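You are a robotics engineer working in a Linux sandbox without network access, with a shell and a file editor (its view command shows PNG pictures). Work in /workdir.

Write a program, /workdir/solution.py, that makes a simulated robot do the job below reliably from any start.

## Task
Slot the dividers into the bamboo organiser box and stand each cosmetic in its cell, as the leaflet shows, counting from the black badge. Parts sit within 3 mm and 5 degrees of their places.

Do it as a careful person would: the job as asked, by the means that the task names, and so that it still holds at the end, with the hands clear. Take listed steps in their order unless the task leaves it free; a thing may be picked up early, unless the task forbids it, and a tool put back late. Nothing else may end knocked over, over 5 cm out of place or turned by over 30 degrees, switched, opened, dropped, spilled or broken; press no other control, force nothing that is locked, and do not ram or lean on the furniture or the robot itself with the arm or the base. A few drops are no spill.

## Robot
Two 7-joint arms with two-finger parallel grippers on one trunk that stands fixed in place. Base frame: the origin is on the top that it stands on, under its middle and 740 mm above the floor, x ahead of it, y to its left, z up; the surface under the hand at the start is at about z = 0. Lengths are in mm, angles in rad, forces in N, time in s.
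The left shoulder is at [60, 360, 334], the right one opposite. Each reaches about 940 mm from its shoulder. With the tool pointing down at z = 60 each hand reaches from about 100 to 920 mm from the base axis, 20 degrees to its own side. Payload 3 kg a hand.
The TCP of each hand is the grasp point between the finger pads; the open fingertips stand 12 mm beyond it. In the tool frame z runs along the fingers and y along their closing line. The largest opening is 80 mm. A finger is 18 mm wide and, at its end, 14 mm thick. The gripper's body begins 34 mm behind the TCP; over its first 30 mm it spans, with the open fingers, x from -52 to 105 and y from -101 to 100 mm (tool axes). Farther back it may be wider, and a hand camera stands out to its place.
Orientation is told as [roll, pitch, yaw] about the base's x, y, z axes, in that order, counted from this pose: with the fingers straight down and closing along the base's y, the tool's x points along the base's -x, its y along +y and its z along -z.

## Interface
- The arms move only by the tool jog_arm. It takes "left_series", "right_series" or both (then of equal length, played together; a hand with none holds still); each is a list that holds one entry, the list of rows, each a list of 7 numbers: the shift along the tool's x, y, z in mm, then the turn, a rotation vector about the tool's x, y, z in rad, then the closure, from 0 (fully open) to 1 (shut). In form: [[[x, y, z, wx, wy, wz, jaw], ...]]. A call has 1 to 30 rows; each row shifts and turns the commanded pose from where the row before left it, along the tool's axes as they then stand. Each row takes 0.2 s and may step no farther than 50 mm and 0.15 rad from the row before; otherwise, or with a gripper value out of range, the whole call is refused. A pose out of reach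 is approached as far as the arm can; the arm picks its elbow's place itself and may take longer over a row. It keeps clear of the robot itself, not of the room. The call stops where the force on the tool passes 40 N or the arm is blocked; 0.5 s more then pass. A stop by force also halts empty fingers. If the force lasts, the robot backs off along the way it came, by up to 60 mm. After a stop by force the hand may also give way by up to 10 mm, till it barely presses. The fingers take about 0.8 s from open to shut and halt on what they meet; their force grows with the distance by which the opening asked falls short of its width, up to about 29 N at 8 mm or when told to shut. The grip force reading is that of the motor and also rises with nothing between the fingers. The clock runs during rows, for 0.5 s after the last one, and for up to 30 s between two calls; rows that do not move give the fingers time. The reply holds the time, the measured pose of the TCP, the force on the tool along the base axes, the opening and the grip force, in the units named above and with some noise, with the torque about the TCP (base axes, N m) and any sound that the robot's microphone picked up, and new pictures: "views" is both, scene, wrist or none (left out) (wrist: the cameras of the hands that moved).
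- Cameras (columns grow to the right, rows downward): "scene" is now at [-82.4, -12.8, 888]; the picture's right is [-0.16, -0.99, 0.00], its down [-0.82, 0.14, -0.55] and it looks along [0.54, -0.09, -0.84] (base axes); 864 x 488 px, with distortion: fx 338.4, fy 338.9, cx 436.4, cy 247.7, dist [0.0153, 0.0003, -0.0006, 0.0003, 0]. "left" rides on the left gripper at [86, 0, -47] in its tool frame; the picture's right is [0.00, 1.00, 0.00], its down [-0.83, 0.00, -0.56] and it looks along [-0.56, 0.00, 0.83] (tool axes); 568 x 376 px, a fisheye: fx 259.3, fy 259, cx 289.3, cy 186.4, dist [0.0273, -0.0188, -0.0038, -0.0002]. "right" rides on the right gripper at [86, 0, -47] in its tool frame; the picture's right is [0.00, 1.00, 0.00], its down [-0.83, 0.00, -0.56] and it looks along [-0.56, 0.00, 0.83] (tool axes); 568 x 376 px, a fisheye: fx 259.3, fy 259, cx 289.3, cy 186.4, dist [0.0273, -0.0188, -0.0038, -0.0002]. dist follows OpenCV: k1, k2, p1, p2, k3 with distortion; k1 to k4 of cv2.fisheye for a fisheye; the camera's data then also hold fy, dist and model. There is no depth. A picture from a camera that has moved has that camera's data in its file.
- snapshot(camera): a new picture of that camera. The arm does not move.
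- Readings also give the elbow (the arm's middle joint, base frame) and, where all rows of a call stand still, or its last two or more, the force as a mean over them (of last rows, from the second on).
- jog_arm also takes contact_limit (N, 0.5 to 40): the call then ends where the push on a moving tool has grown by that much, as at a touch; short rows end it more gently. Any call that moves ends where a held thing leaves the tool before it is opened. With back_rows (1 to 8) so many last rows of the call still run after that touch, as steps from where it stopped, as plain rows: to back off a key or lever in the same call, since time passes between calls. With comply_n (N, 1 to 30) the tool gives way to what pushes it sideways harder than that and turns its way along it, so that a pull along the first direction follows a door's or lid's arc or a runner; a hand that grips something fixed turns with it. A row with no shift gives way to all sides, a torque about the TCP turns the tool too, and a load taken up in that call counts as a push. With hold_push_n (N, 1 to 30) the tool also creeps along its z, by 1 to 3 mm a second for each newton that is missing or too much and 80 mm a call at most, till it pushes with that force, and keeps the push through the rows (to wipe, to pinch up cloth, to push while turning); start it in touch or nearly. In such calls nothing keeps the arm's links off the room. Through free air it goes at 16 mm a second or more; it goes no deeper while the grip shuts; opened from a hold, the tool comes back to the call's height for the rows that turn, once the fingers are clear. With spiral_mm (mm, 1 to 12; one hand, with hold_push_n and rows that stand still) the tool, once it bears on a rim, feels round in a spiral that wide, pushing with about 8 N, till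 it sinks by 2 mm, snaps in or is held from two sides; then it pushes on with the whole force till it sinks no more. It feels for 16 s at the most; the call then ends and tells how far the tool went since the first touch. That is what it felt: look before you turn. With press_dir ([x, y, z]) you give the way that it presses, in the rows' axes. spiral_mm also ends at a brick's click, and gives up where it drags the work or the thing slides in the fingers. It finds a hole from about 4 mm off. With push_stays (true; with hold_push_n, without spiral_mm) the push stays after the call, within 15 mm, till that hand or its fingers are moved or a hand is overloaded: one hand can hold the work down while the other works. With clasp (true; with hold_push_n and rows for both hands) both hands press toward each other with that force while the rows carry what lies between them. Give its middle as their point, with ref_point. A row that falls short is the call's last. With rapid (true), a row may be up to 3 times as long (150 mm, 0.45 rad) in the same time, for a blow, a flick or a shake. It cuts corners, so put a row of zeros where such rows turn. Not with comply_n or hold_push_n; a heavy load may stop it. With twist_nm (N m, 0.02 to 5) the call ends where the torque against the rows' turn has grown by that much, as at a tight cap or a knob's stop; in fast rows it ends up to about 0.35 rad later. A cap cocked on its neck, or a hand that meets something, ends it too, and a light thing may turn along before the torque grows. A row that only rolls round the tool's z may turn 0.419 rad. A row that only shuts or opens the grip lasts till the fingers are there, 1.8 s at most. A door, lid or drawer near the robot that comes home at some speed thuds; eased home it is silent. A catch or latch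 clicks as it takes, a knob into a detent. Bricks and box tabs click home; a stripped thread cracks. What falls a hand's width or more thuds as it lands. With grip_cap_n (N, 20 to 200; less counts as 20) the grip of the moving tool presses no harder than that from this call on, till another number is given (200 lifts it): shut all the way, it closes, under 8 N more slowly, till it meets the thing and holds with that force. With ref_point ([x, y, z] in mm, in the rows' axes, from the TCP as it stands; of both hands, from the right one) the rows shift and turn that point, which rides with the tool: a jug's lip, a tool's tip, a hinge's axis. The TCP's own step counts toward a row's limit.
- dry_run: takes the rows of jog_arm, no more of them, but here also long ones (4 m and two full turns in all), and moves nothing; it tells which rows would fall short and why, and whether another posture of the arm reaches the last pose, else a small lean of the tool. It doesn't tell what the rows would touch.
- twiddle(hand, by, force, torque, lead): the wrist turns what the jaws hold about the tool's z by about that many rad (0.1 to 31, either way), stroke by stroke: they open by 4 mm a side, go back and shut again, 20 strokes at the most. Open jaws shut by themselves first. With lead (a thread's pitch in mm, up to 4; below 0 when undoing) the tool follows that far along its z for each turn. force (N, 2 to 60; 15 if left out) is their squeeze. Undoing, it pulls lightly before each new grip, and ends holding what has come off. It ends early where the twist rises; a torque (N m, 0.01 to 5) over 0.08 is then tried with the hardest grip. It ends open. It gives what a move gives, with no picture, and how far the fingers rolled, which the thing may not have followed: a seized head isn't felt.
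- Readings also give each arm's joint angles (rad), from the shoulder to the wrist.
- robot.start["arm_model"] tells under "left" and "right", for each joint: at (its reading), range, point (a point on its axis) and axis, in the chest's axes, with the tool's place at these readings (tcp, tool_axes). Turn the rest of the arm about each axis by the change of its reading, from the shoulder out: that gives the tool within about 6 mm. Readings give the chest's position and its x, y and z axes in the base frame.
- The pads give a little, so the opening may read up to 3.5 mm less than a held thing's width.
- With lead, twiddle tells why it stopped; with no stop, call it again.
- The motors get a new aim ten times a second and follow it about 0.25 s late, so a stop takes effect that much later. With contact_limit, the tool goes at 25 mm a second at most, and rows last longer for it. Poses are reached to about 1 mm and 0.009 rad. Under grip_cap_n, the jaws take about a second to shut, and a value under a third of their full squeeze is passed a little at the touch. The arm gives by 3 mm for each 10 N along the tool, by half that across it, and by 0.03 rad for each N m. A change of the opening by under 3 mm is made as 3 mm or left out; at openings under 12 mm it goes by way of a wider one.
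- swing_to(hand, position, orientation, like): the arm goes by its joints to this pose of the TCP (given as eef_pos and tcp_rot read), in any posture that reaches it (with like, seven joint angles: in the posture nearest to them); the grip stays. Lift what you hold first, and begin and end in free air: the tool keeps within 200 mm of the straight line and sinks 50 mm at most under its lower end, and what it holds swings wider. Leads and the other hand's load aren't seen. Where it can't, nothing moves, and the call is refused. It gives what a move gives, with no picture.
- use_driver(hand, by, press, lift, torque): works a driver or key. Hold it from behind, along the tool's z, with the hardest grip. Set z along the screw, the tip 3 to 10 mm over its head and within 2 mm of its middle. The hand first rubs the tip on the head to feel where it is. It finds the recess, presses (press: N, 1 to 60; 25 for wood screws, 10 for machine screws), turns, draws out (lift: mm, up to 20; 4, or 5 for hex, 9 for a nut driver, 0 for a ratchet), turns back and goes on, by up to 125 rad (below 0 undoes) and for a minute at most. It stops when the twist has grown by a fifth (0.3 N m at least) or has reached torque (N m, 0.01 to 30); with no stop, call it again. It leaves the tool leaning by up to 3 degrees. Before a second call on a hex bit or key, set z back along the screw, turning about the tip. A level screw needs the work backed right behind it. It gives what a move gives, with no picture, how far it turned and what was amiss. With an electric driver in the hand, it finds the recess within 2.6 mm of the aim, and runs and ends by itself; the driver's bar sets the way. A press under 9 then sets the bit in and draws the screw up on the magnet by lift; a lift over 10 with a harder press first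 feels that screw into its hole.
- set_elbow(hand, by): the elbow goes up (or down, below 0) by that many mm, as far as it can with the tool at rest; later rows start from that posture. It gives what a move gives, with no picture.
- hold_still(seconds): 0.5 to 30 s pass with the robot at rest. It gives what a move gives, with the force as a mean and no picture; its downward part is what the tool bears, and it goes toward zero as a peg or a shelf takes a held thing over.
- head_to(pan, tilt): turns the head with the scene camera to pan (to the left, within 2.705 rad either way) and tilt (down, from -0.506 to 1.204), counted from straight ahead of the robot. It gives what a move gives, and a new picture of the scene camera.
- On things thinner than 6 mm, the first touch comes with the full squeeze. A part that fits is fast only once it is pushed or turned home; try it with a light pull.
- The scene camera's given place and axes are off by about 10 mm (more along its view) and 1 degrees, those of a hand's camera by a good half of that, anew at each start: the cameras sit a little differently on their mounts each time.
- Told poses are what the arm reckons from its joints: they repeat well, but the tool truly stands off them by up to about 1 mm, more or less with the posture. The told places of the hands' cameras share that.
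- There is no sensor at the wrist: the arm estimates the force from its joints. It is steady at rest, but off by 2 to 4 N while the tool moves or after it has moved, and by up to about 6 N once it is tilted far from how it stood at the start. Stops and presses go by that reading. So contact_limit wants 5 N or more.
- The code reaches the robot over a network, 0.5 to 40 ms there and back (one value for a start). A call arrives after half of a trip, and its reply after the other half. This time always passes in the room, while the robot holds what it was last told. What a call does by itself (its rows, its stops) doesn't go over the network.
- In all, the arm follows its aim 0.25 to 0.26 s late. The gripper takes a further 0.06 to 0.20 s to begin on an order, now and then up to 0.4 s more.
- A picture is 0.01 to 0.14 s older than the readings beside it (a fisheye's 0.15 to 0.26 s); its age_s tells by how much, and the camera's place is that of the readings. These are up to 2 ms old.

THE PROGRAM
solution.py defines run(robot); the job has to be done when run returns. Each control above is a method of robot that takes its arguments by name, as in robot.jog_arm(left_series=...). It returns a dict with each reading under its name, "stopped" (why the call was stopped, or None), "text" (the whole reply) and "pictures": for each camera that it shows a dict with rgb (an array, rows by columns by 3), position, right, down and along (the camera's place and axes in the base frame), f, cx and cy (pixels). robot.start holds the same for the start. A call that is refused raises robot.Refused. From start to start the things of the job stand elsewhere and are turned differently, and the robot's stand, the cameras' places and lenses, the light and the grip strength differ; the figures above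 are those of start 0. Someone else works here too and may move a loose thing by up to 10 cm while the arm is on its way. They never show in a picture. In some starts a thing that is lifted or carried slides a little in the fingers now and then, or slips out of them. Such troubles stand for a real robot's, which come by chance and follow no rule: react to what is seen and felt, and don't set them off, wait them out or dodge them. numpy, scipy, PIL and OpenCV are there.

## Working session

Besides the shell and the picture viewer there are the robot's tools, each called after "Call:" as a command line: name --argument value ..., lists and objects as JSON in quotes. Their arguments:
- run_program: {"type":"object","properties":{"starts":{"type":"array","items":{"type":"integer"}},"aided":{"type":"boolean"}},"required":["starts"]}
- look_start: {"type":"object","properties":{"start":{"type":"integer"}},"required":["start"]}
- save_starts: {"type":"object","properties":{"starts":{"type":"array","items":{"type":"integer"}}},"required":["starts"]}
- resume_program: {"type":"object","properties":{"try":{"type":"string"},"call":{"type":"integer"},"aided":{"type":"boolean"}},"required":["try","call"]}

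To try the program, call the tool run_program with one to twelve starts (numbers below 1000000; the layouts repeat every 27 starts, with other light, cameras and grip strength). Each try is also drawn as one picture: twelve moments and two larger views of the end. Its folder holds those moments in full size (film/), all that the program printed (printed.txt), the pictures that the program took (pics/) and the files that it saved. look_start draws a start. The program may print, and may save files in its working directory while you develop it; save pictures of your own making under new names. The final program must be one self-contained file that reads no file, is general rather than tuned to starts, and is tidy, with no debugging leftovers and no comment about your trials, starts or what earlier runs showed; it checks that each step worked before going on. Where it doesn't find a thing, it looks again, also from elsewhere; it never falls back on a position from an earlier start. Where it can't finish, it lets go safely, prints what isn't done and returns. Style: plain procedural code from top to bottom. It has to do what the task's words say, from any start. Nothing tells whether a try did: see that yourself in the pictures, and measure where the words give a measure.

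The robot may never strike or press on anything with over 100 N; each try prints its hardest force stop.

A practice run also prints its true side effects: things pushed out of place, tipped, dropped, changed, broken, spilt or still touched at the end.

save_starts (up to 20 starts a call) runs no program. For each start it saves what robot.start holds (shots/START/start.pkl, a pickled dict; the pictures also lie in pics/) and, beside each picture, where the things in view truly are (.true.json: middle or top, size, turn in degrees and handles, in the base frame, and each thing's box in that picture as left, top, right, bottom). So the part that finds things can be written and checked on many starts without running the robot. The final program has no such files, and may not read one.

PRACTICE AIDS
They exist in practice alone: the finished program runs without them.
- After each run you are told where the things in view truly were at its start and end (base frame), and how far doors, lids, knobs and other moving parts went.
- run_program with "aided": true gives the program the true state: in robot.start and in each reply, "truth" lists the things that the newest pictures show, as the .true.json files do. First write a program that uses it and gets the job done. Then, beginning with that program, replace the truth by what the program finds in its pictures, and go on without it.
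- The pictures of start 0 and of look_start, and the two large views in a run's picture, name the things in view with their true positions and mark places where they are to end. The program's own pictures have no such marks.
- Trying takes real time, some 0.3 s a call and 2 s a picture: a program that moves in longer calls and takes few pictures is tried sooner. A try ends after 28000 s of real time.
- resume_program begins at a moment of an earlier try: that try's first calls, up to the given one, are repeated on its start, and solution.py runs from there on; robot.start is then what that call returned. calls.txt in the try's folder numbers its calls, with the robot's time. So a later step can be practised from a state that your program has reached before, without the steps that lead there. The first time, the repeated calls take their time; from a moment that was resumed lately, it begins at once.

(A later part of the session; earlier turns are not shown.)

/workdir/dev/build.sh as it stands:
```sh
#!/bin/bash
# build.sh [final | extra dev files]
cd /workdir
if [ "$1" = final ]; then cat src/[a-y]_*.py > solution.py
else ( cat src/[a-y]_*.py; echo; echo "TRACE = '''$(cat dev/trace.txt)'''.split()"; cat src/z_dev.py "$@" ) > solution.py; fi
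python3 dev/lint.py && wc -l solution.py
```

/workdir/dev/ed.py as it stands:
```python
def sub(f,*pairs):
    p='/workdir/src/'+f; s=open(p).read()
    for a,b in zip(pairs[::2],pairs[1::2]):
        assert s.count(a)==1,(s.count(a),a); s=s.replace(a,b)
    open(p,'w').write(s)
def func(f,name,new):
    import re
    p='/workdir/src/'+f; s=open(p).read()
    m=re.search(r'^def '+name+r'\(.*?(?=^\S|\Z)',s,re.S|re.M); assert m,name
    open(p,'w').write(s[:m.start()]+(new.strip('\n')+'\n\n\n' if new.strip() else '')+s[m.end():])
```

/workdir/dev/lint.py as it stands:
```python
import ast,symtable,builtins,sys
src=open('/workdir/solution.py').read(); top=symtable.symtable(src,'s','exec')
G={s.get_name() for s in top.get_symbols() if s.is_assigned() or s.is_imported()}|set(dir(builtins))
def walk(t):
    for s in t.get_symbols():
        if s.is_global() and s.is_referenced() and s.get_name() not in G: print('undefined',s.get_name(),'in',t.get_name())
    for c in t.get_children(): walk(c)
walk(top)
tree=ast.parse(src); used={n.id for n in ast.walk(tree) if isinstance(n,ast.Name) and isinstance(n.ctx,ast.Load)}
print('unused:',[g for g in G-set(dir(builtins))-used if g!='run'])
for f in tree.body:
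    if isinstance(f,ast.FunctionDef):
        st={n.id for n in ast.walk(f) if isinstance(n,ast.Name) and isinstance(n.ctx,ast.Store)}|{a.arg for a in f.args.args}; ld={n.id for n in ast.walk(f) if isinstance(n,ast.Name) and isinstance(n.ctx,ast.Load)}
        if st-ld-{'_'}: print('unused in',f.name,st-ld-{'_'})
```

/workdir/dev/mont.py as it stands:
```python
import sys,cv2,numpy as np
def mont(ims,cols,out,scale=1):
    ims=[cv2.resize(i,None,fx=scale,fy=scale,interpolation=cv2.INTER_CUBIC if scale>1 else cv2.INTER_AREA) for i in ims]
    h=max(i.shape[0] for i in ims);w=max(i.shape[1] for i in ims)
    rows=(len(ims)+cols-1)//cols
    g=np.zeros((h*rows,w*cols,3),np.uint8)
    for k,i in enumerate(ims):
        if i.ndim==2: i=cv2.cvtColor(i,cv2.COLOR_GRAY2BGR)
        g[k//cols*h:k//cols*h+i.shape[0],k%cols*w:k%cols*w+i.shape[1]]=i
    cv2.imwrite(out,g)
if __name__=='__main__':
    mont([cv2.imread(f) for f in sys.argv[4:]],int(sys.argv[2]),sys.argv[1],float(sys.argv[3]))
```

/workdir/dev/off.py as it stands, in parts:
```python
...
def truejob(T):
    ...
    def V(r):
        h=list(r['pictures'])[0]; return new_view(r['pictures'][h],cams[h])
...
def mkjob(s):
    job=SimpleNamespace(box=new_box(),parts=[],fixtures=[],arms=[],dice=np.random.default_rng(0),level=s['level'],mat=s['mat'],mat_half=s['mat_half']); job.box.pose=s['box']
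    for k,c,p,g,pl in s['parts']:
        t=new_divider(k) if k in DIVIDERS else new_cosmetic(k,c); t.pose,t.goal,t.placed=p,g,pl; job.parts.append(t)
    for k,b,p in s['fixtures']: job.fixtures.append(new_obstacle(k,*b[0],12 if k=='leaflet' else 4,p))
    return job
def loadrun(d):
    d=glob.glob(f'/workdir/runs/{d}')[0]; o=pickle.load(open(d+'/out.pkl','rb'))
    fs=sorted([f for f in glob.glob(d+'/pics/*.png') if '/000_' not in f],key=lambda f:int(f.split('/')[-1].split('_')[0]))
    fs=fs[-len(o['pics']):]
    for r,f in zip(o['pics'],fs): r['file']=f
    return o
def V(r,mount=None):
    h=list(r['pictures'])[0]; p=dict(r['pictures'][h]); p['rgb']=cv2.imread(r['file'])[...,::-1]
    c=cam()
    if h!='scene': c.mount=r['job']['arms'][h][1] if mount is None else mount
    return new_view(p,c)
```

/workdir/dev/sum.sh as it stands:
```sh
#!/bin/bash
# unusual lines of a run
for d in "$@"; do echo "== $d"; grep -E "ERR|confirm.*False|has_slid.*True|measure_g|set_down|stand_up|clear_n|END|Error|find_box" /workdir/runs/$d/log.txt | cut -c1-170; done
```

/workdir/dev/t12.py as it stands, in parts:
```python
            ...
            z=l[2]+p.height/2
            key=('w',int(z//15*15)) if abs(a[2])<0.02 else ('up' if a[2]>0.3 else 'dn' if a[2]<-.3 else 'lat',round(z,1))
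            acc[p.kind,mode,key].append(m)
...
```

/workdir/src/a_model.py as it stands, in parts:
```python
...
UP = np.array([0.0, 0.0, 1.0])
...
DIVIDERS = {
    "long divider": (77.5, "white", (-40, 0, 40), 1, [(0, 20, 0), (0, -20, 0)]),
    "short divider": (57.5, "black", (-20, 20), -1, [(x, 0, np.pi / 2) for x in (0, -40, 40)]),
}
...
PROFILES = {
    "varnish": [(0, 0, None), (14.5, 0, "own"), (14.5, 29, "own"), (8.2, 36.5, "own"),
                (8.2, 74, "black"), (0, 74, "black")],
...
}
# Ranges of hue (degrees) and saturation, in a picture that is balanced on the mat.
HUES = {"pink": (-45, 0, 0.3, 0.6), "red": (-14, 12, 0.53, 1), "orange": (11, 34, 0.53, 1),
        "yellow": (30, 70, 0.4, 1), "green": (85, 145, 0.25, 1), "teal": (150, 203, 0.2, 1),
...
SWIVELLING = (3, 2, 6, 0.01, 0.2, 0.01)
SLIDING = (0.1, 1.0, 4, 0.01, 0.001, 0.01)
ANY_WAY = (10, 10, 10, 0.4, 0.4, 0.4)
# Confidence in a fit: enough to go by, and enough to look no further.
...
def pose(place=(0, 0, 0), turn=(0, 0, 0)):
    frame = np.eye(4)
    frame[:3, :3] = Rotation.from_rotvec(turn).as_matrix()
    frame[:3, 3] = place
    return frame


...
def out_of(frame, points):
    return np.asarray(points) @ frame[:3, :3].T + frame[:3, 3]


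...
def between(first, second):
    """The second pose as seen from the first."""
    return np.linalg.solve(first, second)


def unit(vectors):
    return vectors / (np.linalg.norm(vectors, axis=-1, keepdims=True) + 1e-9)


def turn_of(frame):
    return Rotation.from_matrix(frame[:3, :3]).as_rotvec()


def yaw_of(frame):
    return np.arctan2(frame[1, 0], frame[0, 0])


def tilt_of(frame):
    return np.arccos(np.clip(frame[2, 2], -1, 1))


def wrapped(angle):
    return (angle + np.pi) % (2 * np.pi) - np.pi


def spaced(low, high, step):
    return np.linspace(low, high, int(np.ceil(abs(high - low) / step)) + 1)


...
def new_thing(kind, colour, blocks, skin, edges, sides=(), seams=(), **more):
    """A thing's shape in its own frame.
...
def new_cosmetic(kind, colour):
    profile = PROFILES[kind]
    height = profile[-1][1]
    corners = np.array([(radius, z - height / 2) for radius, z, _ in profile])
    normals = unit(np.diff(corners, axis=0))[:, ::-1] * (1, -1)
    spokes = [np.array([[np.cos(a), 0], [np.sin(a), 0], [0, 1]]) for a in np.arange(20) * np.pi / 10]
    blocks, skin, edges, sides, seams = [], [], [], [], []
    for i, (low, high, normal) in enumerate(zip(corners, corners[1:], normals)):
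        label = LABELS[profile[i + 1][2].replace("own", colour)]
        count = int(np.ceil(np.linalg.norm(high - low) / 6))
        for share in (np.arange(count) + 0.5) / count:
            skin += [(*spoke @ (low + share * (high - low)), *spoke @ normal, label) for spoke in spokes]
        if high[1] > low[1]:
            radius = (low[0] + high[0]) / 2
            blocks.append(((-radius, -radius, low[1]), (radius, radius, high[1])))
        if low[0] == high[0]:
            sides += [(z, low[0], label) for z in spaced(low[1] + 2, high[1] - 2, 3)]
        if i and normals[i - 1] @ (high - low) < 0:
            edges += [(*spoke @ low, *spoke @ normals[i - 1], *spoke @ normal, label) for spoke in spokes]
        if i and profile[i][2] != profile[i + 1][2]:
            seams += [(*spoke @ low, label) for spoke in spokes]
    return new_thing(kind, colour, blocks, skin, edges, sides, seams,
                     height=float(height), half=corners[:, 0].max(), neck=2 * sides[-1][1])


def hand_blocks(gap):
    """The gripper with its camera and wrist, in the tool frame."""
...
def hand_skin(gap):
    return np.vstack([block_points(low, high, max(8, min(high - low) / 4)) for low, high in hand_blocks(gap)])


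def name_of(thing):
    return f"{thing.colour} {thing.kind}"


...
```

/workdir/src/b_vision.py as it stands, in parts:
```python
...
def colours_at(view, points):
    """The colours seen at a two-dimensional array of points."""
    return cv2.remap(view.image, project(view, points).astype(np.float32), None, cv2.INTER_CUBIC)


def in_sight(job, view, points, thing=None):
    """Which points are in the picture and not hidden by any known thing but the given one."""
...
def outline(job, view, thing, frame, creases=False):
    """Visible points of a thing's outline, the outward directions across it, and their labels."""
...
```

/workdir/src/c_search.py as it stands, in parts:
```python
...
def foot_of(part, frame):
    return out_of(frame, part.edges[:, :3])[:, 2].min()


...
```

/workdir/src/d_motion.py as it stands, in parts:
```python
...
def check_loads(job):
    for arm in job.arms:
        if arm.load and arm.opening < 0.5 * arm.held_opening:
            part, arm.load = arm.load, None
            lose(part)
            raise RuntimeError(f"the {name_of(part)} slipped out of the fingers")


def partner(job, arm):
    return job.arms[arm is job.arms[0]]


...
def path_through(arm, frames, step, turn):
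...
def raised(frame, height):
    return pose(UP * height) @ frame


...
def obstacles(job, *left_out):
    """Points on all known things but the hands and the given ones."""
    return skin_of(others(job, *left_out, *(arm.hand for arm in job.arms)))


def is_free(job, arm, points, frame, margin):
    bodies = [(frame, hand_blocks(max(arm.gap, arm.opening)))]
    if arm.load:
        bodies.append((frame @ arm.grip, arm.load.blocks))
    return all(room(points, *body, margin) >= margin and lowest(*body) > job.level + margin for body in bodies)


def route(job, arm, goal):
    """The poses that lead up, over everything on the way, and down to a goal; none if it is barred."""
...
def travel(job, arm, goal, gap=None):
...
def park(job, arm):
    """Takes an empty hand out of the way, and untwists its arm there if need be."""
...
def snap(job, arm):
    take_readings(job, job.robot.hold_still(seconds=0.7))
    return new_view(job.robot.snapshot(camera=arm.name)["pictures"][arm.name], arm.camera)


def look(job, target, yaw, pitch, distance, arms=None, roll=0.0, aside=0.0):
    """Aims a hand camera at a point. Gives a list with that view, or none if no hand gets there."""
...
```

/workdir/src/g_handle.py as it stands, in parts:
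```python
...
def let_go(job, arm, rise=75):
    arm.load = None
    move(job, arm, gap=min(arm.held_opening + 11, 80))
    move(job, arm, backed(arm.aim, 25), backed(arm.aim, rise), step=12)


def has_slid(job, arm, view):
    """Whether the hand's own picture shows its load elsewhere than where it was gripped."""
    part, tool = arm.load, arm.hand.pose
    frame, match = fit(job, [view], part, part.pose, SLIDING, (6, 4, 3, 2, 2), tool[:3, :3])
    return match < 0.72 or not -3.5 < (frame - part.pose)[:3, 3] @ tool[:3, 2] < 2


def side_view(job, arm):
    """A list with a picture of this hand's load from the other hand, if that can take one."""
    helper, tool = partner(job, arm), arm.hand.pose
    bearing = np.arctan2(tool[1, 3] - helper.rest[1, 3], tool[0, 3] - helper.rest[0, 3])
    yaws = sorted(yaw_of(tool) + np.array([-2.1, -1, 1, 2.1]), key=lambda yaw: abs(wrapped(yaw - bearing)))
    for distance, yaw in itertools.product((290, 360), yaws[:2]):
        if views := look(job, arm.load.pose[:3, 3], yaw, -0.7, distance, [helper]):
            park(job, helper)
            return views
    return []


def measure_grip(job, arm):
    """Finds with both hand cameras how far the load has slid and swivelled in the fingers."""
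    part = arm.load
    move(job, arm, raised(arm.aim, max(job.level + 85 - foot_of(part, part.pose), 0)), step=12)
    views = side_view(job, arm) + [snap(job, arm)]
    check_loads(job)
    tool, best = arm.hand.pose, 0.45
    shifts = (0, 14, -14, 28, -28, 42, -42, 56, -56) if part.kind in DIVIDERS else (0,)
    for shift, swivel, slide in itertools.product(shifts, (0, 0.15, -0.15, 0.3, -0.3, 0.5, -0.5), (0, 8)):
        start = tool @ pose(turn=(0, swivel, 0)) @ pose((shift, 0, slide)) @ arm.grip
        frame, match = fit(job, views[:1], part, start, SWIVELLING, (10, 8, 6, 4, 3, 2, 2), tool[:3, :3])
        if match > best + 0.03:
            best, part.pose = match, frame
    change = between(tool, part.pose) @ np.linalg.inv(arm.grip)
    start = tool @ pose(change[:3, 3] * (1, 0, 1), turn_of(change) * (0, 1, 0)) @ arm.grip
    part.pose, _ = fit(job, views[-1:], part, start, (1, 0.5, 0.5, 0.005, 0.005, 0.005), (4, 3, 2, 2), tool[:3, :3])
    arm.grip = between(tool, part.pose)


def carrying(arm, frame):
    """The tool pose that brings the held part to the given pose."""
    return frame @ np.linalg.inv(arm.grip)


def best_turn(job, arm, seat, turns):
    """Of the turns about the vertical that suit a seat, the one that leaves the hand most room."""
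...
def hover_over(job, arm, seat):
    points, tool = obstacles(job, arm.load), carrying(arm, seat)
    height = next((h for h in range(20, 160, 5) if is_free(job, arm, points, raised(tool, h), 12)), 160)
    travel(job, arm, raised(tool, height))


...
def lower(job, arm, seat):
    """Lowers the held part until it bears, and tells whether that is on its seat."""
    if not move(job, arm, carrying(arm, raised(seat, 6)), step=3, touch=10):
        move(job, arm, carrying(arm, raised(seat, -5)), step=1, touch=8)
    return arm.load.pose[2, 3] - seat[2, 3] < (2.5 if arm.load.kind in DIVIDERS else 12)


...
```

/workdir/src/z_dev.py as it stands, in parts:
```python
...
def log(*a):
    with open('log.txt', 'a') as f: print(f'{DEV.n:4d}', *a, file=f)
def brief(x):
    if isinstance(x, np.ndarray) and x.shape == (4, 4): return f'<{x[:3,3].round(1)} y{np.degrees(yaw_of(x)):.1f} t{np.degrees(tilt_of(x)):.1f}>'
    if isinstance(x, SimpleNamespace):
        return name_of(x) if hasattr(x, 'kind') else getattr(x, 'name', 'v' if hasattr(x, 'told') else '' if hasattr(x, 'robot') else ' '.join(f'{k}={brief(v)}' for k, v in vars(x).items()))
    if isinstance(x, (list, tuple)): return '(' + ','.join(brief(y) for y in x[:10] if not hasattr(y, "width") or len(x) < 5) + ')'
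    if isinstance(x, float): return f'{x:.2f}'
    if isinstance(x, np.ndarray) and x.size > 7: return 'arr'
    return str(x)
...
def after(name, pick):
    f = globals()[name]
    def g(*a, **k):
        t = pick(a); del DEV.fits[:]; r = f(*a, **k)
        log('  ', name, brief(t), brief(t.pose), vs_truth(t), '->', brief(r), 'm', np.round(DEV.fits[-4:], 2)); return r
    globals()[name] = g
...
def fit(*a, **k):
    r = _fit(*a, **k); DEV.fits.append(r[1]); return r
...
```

```bash
cd /workdir && sed -i 's/int(z\/\/15\*15)/int(z\/\/5*5)/; s/        if mode==.hover.: continue/        if mode!="own": continue/' dev/t12.py && python3 dev/t12.py; cat > /tmp/t.py <<'E'
exec(open('/workdir/dev/off.py').read())
# average rectified side pictures of standing parts
import collections
acc=collections.defaultdict(list)
for d in sorted(glob.glob('/workdir/runs/027*')):
    o=loadrun(d.split('/')[-1]); T=truejob(o['truth'])
    for r in o['pics']:
        if r['job'] is None or 'calibrate' in r['stack'] or 'scene' in r['pictures'] or r['n']>230: continue
        v=V(r); eye=v.pose[:3,3]
        for p in T.parts[5:]:
            ray=eye-p.pose[:3,3]; D=np.linalg.norm(ray)
            if D>260 or ray[2]/D>0.62: continue
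            if in_sight(T,v,out_of(p.pose,p.skin[::7,:3]),p).mean()<0.99: continue
            a=unit(np.cross(UP,ray)); b=np.cross(unit(ray),a)
            g=p.pose[:3,3]+np.arange(45,-45,-.2)[:,None,None]*b+np.arange(-22,22,.2)[None,:,None]*a
            im=np.clip(colours_at(v,g)*150,0,255).astype(np.uint8)[...,::-1].copy()
            for q in outline(T,v,p,p.pose)[0]:
                w=eye+(q-eye)*D/((eye-q)@unit(ray))-p.pose[:3,3]; cv2.circle(im,(int((w@a+22)*5),int((45-w@b)*5)),1,(0,255,0),-1)
            acc[p.kind].append((D*(1+ray[2]/D),im))
ims=[im for k in acc for _,im in sorted(acc[k],key=lambda x:x[0])[:9:8]]
mont(ims,6,'/workdir/dev/m.png',1)
E
python3 /tmp/t.py
```

```text
balm own: dn0.0=-0.20 dn28.5=-1.60 lat-0.0=+0.29 w0=+0.66 w5=+0.64 w10=+0.63 w15=+0.59 w20=+0.52 w25=+0.47 w30=-0.52 w35=-0.08 
lipstick own: dn0.0=+0.08 dn25.5=-0.23 dn31.5=-0.67 lat0.0=-0.26 w0=-0.92 w5=-0.59 w10=-0.55 w15=-0.18 w20=+0.37 w25=+0.66 w30=-0.06 w35=-0.05 w40=-0.24 w45=-0.35 
varnish own: dn-0.0=-0.23 dn36.5=-0.93 lat-0.0=-0.64 lat29.0=+0.30 up29.0=+0.29 w0=-0.72 w5=-0.66 w10=-0.53 w15=-0.29 w20=+0.03 w25=+0.38 w35=-0.08 w40=-0.00 w45=+0.56 
```

View /workdir/dev/m.png

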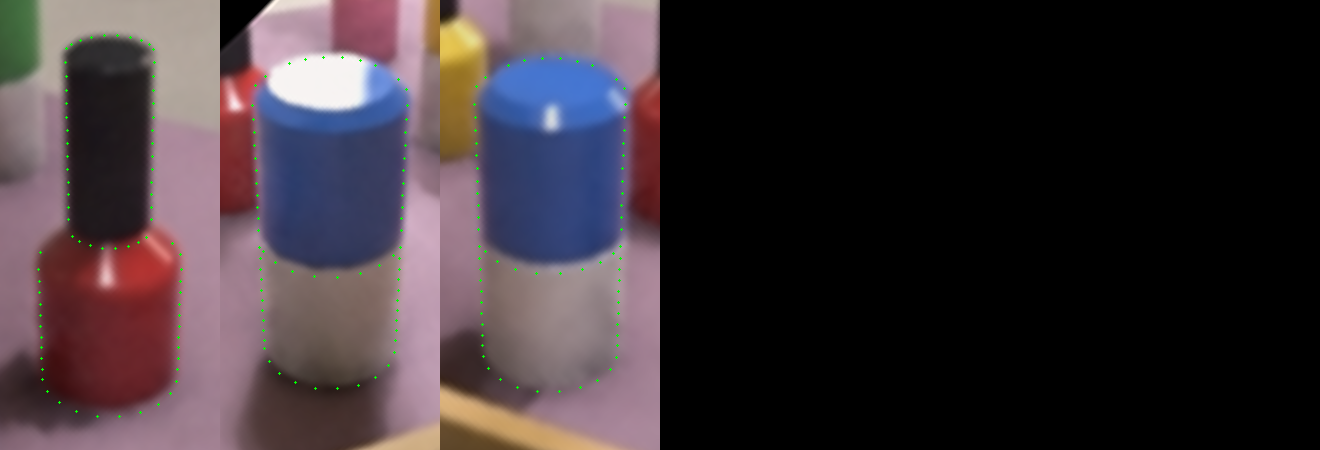

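```bash
cd /workdir && cat > /tmp/e.py <<'E'
exec(open('/workdir/dev/ed.py').read())
import re
s=open('/workdir/src/a_model.py').read()
a=s.index('    "varnish": [(0, 0, None)'); b=s.index('}\n# Ranges of hue')
s=s[:a]+'''    "varnish": [(0, 0, None), (13.6, 0, "own"), (14.9, 29, "own"), (8.2, 38, "own"),
                (8.2, 74, "black"), (0, 74, "black")],
    "lipstick": [(0, 0, None), (10.7, 0, "own"), (12.1, 26, "own"), (11.6, 32.3, "gold"),
                 (11.5, 76, "own"), (0, 76, "own")],
    "balm": [(0, 0, None), (14.7, 0, "white"), (14.7, 30, "white"), (14.1, 30.5, "white"),
             (14.1, 59.5, "own"), (11.5, 62, "own"), (0, 62, "own")],
'''+s[b:]
open('/workdir/src/a_model.py','w').write(s)
sub('a_model.py','''        if low[0] == high[0]:
            sides += [(z, low[0], label) for z in spaced(low[1] + 2, high[1] - 2, 3)]
''','''        if normal[0] > 0.99:
            sides += [(z, np.interp(z, corners[:, 1], corners[:, 0]), label)
                      for z in spaced(low[1] + 2, high[1] - 2, 3)]
''')
E
python3 /tmp/e.py; cat > dev/t13.py <<'E'
# has_slid statistics
exec(open('/workdir/dev/off.py').read())
import collections
acc=collections.defaultdict(list)
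for d in sorted(sum([glob.glob('/workdir/runs/'+p) for p in sys.argv[1:]],[])):
    o=loadrun(d.split('/')[-1])
    for prev,r in zip(o['pics'],o['pics'][1:]):
        if r['stack'][-2]!='line_up' or 'close_on' not in prev['stack']: continue
        job=mkjob(r['job']); h=list(r['pictures'])[0]; tool,_,grip=r['job']['arms'][h]
        if grip is None: continue
        p=[p for p in job.parts if p.pose is not None and np.allclose(p.pose,tool@grip,atol=.5)][0]; v=V(r)
        q=min(r['truth'],key=lambda q:np.linalg.norm(q['centre']-p.pose[:3,3]))
        true=(q['centre']-p.pose[:3,3])@tool[:3,:3]
        f,m=fit(job,[v],p,p.pose,SLIDING,(6,4,3,2,2),tool[:3,:3]); e=(f-p.pose)[:3,3]@tool[:3,:3]
        if np.linalg.norm(true)>2.3 or q['tilt']>2: print(d[-11:],r['n'],p.kind,'true',true.round(1),q['tilt'],'est',e.round(1),round(m,2))
        else: acc[p.kind].append((m,e[2]))
for k,a in acc.items(): a=np.array(a); print(k,len(a),'m',np.percentile(a[:,0],[0,5,20,50]),'dz',np.percentile(a[:,1],[0,5,50,95,100]))
E
python3 dev/t13.py '017*' '021*' '027*'
```

```text
021_start12 340 short divider true [ 0.6 -0.5  3.1] 0 est [0.  0.  3.3] 1.0
027_start19 392 lipstick true [0.5 0.9 2.4] 0 est [ 0.  -0.2  3. ] 0.76
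027_start20 202 short divider true [-0.4  0.2  5.5] 0 est [-0.   0.5  3.4] 0.9
027_start21 528 balm true [ 1.9  1.3 -0.5] 1 est [0.  0.7 0.1] 0.89
long divider 34 m [0.74 0.76 0.81 0.9 ] dz [-1.9  -1.77  0.43  2.91  3.3 ]
short divider 45 m [0.83 0.85 0.88 0.92] dz [-2.03 -0.85 -0.26  1.14  2.34]
varnish 72 m [0.54 0.6  0.67 0.73] dz [-0.85 -0.26  0.66  1.46  1.94]
lipstick 52 m [0.51 0.54 0.64 0.74] dz [-0.86 -0.51  0.22  1.24  1.64]
balm 54 m [0.54 0.63 0.79 0.86] dz [-1.81 -1.52 -0.61  0.62  0.9 ]
```

```bash
cd /workdir && python3 dev/t12.py; cat > dev/t14.py <<'E'
# replay measure_grip offline
exec(open('/workdir/dev/off.py').read())
def cases(pats):
  for d in sorted(sum([glob.glob('/workdir/runs/'+p) for p in pats],[])):
    o=loadrun(d.split('/')[-1])
    for prev,r in zip(o['pics'],o['pics'][1:]):
        if r['stack'][-2]!='measure_grip': continue
        job=mkjob(r['job']); h=list(r['pictures'])[0]; tool,_,grip=r['job']['arms'][h]
        if grip is None: continue
        p=[p for p in job.parts if p.pose is not None and np.allclose(p.pose,tool@grip,atol=.5)][0]
        hand=new_thing('hand',None,hand_blocks(30),hand_skin(36),[]); hand.pose=tool
        arm=SimpleNamespace(hand=hand,grip=grip,load=p,name=h); job.arms=[arm]
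        own=V(r); own.camera.hand=hand
        side=[V(prev)] if 'side_view' in prev['stack'] else []
        q=min([q for q in r['truth'] if q['centre'][2]>60],key=lambda q:np.linalg.norm(q['centre']-p.pose[:3,3]))
        yield d[-11:]+':'+str(r['n']),job,arm,side,own,q
if __name__=='__main__' and len(sys.argv)>1:
  for name,job,arm,side,own,q in cases(sys.argv[1:]):
    tool=arm.hand.pose; before=(q['centre']-arm.load.pose[:3,3])@tool[:3,:3]
    move=lambda *a,**k:None; check_loads=move; side_view=lambda *a:side; snap=lambda *a:own
    t=time.time(); measure_grip(job,arm); after=(q['centre']-arm.load.pose[:3,3])@tool[:3,:3]
    print(name,arm.load.kind[:5],len(side),before.round(1),after.round(1),q['tilt'],round(np.degrees(tilt_of(arm.load.pose)),1),'' if side else (arm.name,round(yaw_of(tool),2)))
E
python3 dev/t14.py '019*' '021*' '024*' '026*' '027*'
```

```text
balm own: dn-0.0=-0.55 dn30.5=-0.38 lat-0.0=-0.23 lat30.0=+0.08 up30.0=+0.70 w0=+0.17 w5=+0.23 w10=+0.13 w15=+0.08 w20=+0.06 w25=+0.01 w30=-0.37 w35=-0.07 
lipstick own: dn0.0=+0.81 dn26.0=-0.32 dn32.3=-0.19 lat0.0=-0.02 lat26.0=+0.50 w0=-0.43 w5=-0.30 w10=-0.34 w15=-0.18 w20=+0.14 w25=+0.22 w30=+0.33 w35=-0.14 w40=-0.22 w45=-0.32 
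varnish own: dn-0.0=+0.41 dn38.0=-0.02 lat-0.0=-0.16 lat29.0=-0.08 up29.0=+0.02 w0=-0.06 w5=-0.05 w10=-0.18 w15=-0.14 w20=-0.08 w25=+0.10 w35=+0.01 w40=-0.08 w45=+0.13 Traceback (most recent call last):
  File "/workdir/dev/t14.py", line 21, in <module>
    t=time.time(); measure_grip(job,arm); after=(q['centre']-arm.load.pose[:3,3])@tool[:3,:3]
                   ~~~~~~~~~~~~^^^^^^^^^
  File "/workdir/src/g_handle.py", line 115, in measure_grip
    move(job, arm, raised(arm.aim, max(job.level + 85 - foot_of(part, part.pose), 0)), step=12)
                          ^^^^^^^
AttributeError: 'types.SimpleNamespace' object has no attribute 'aim'
```

```bash
cd /workdir && sed -i 's/name=h); job.arms/name=h,aim=tool); job.arms/' dev/t14.py && python3 dev/t14.py '019*' '021*' '024*' '027*'
```

```text
/019_start2:23 long  1 [ 2.4 -0.7  3. ] [ 1. -1. -0.] 6 5.6 
/019_start2:964 short 1 [-1.7 -0.4  0. ] [-0.9 -0.9  1.5] 5 5.6 
021_start12:349 short 1 [ 0.6 -0.6  3.3] [ 0.6 -0.8  0.2] 0 0.4 
021_start12:752 balm 1 [ 0.2  0.  -0.5] [ 1.5 -0.2 -0.8] 1 0.2 
021_start14:140 long  1 [0.8 0.4 0.5] [ 0.5 -0.  -0.4] 0 0.6 
021_start14:333 varni 0 [ 0.7 -0.2 -0.9] [-3.9 -0.3  3.2] 0 1.8 ('left', np.float64(1.82))
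024_start12:13 short 1 [42.4  0.2 11.2] [-0.6  0.2  1.2] 6 5.3 
027_start15:304 varni 0 [ 1.2  0.9 -0.1] [-3.4  1.   3.6] 0 1.6 ('left', np.float64(1.82))
027_start15:518 balm 1 [ 0.4  0.2 -0.1] [ 0.7  0.3 -0. ] 0 1.5 
027_start16:137 long  1 [ 0.3 -1.  -1. ] [-0.2 -1.  -0.4] 0 0.6 
027_start16:156 long  1 [-0.7  0.3  4.1] [-0.5 -0.   0.9] 0 0.2 
027_start16:175 long  1 [-1.  -0.7  4.7] [-1.1 -0.7  1. ] 0 0.3 
027_start16:318 varni 0 [ 0.9  0.1 -1. ] [-3.6  0.1  3.4] 0 1.9 ('left', np.float64(1.81))
027_start16:457 varni 0 [ 0.3 -0.4 -1.4] [-4.  -0.6  3.4] 0 1.4 ('left', np.float64(1.69))
027_start16:582 lipst 1 [ 0.5 -0.2 -0.9] [ 0.4 -0.1 -2.1] 0 0.6 
027_start16:630 balm 1 [ 0.4 -1.  -1. ] [ 1.6 -0.5 -2. ] 1 0.1 
027_start17:155 long  1 [-0.6 -0.1  0.4] [  0.1  -0.3 -11.8] 0 0.6 
027_start17:271 varni 0 [ 1.6  0.4 -0.6] [-1.6  0.2  2.4] 0 1.9 ('left', np.float64(1.83))
027_start17:334 varni 0 [ 1.8 -0.6  0.1] [-2.3 -0.2  0.8] 0 15.9 ('left', np.float64(1.7))
027_start17:406 lipst 1 [1.7 0.5 0.1] [1.4 0.7 0.9] 0 2.2 
027_start18:185 long  1 [-1.4 -0.6 -0.7] [-0.6 -0.6  0.5] 6 6.0 
027_start18:331 varni 1 [ 0.3  0.1 -0.2] [-0.8  0.3 -0.1] 0 0.4 
027_start19:136 long  1 [0.4 0.3 0.2] [-0.4 -0.1  0.6] 0 0.3 
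027_start19:239 short 1 [ 0.4 -0.5  1.9] [-0.1 -0.7  1.2] 0 0.3 
027_start19:400 lipst 1 [0.3 1.1 3.4] [-0.4  1.2  1.1] 0 0.6 
027_start19:483 balm 1 [-0.3  0.4 -0.3] [0.7 0.6 0.4] 0 0.9 
027_start20:210 short 1 [-0.   0.7  5.3] [0.3 0.1 0.3] 0 0.4 
027_start21:136 long  1 [0.  0.4 0.4] [-0.4 -0.1  0.2] 0 0.1 
027_start21:271 varni 0 [ 1.   0.6 -0.4] [-3.1  0.1  4. ] 0 1.3 ('left', np.float64(1.84))
027_start21:420 varni 1 [ 0.9  0.8 -0.5] [-0.7  0.6  1.1] 0 1.0 
027_start21:489 lipst 1 [ 0.4  1.4 -0.4] [-0.6  1.5  0.5] 1 0.5 
027_start21:537 balm 1 [ 0.9  1.5 -0.2] [0.9 1.  0.4] 1 1.0 
027_start22:258 varni 0 [ 0.9 -0.3  0.1] [-2.2  0.   3.1] 1 2.0 ('left', np.float64(1.82))
027_start22:498 balm 1 [0.9 0.1 0.3] [ 1.1 -0.5  0. ] 1 1.5 
```

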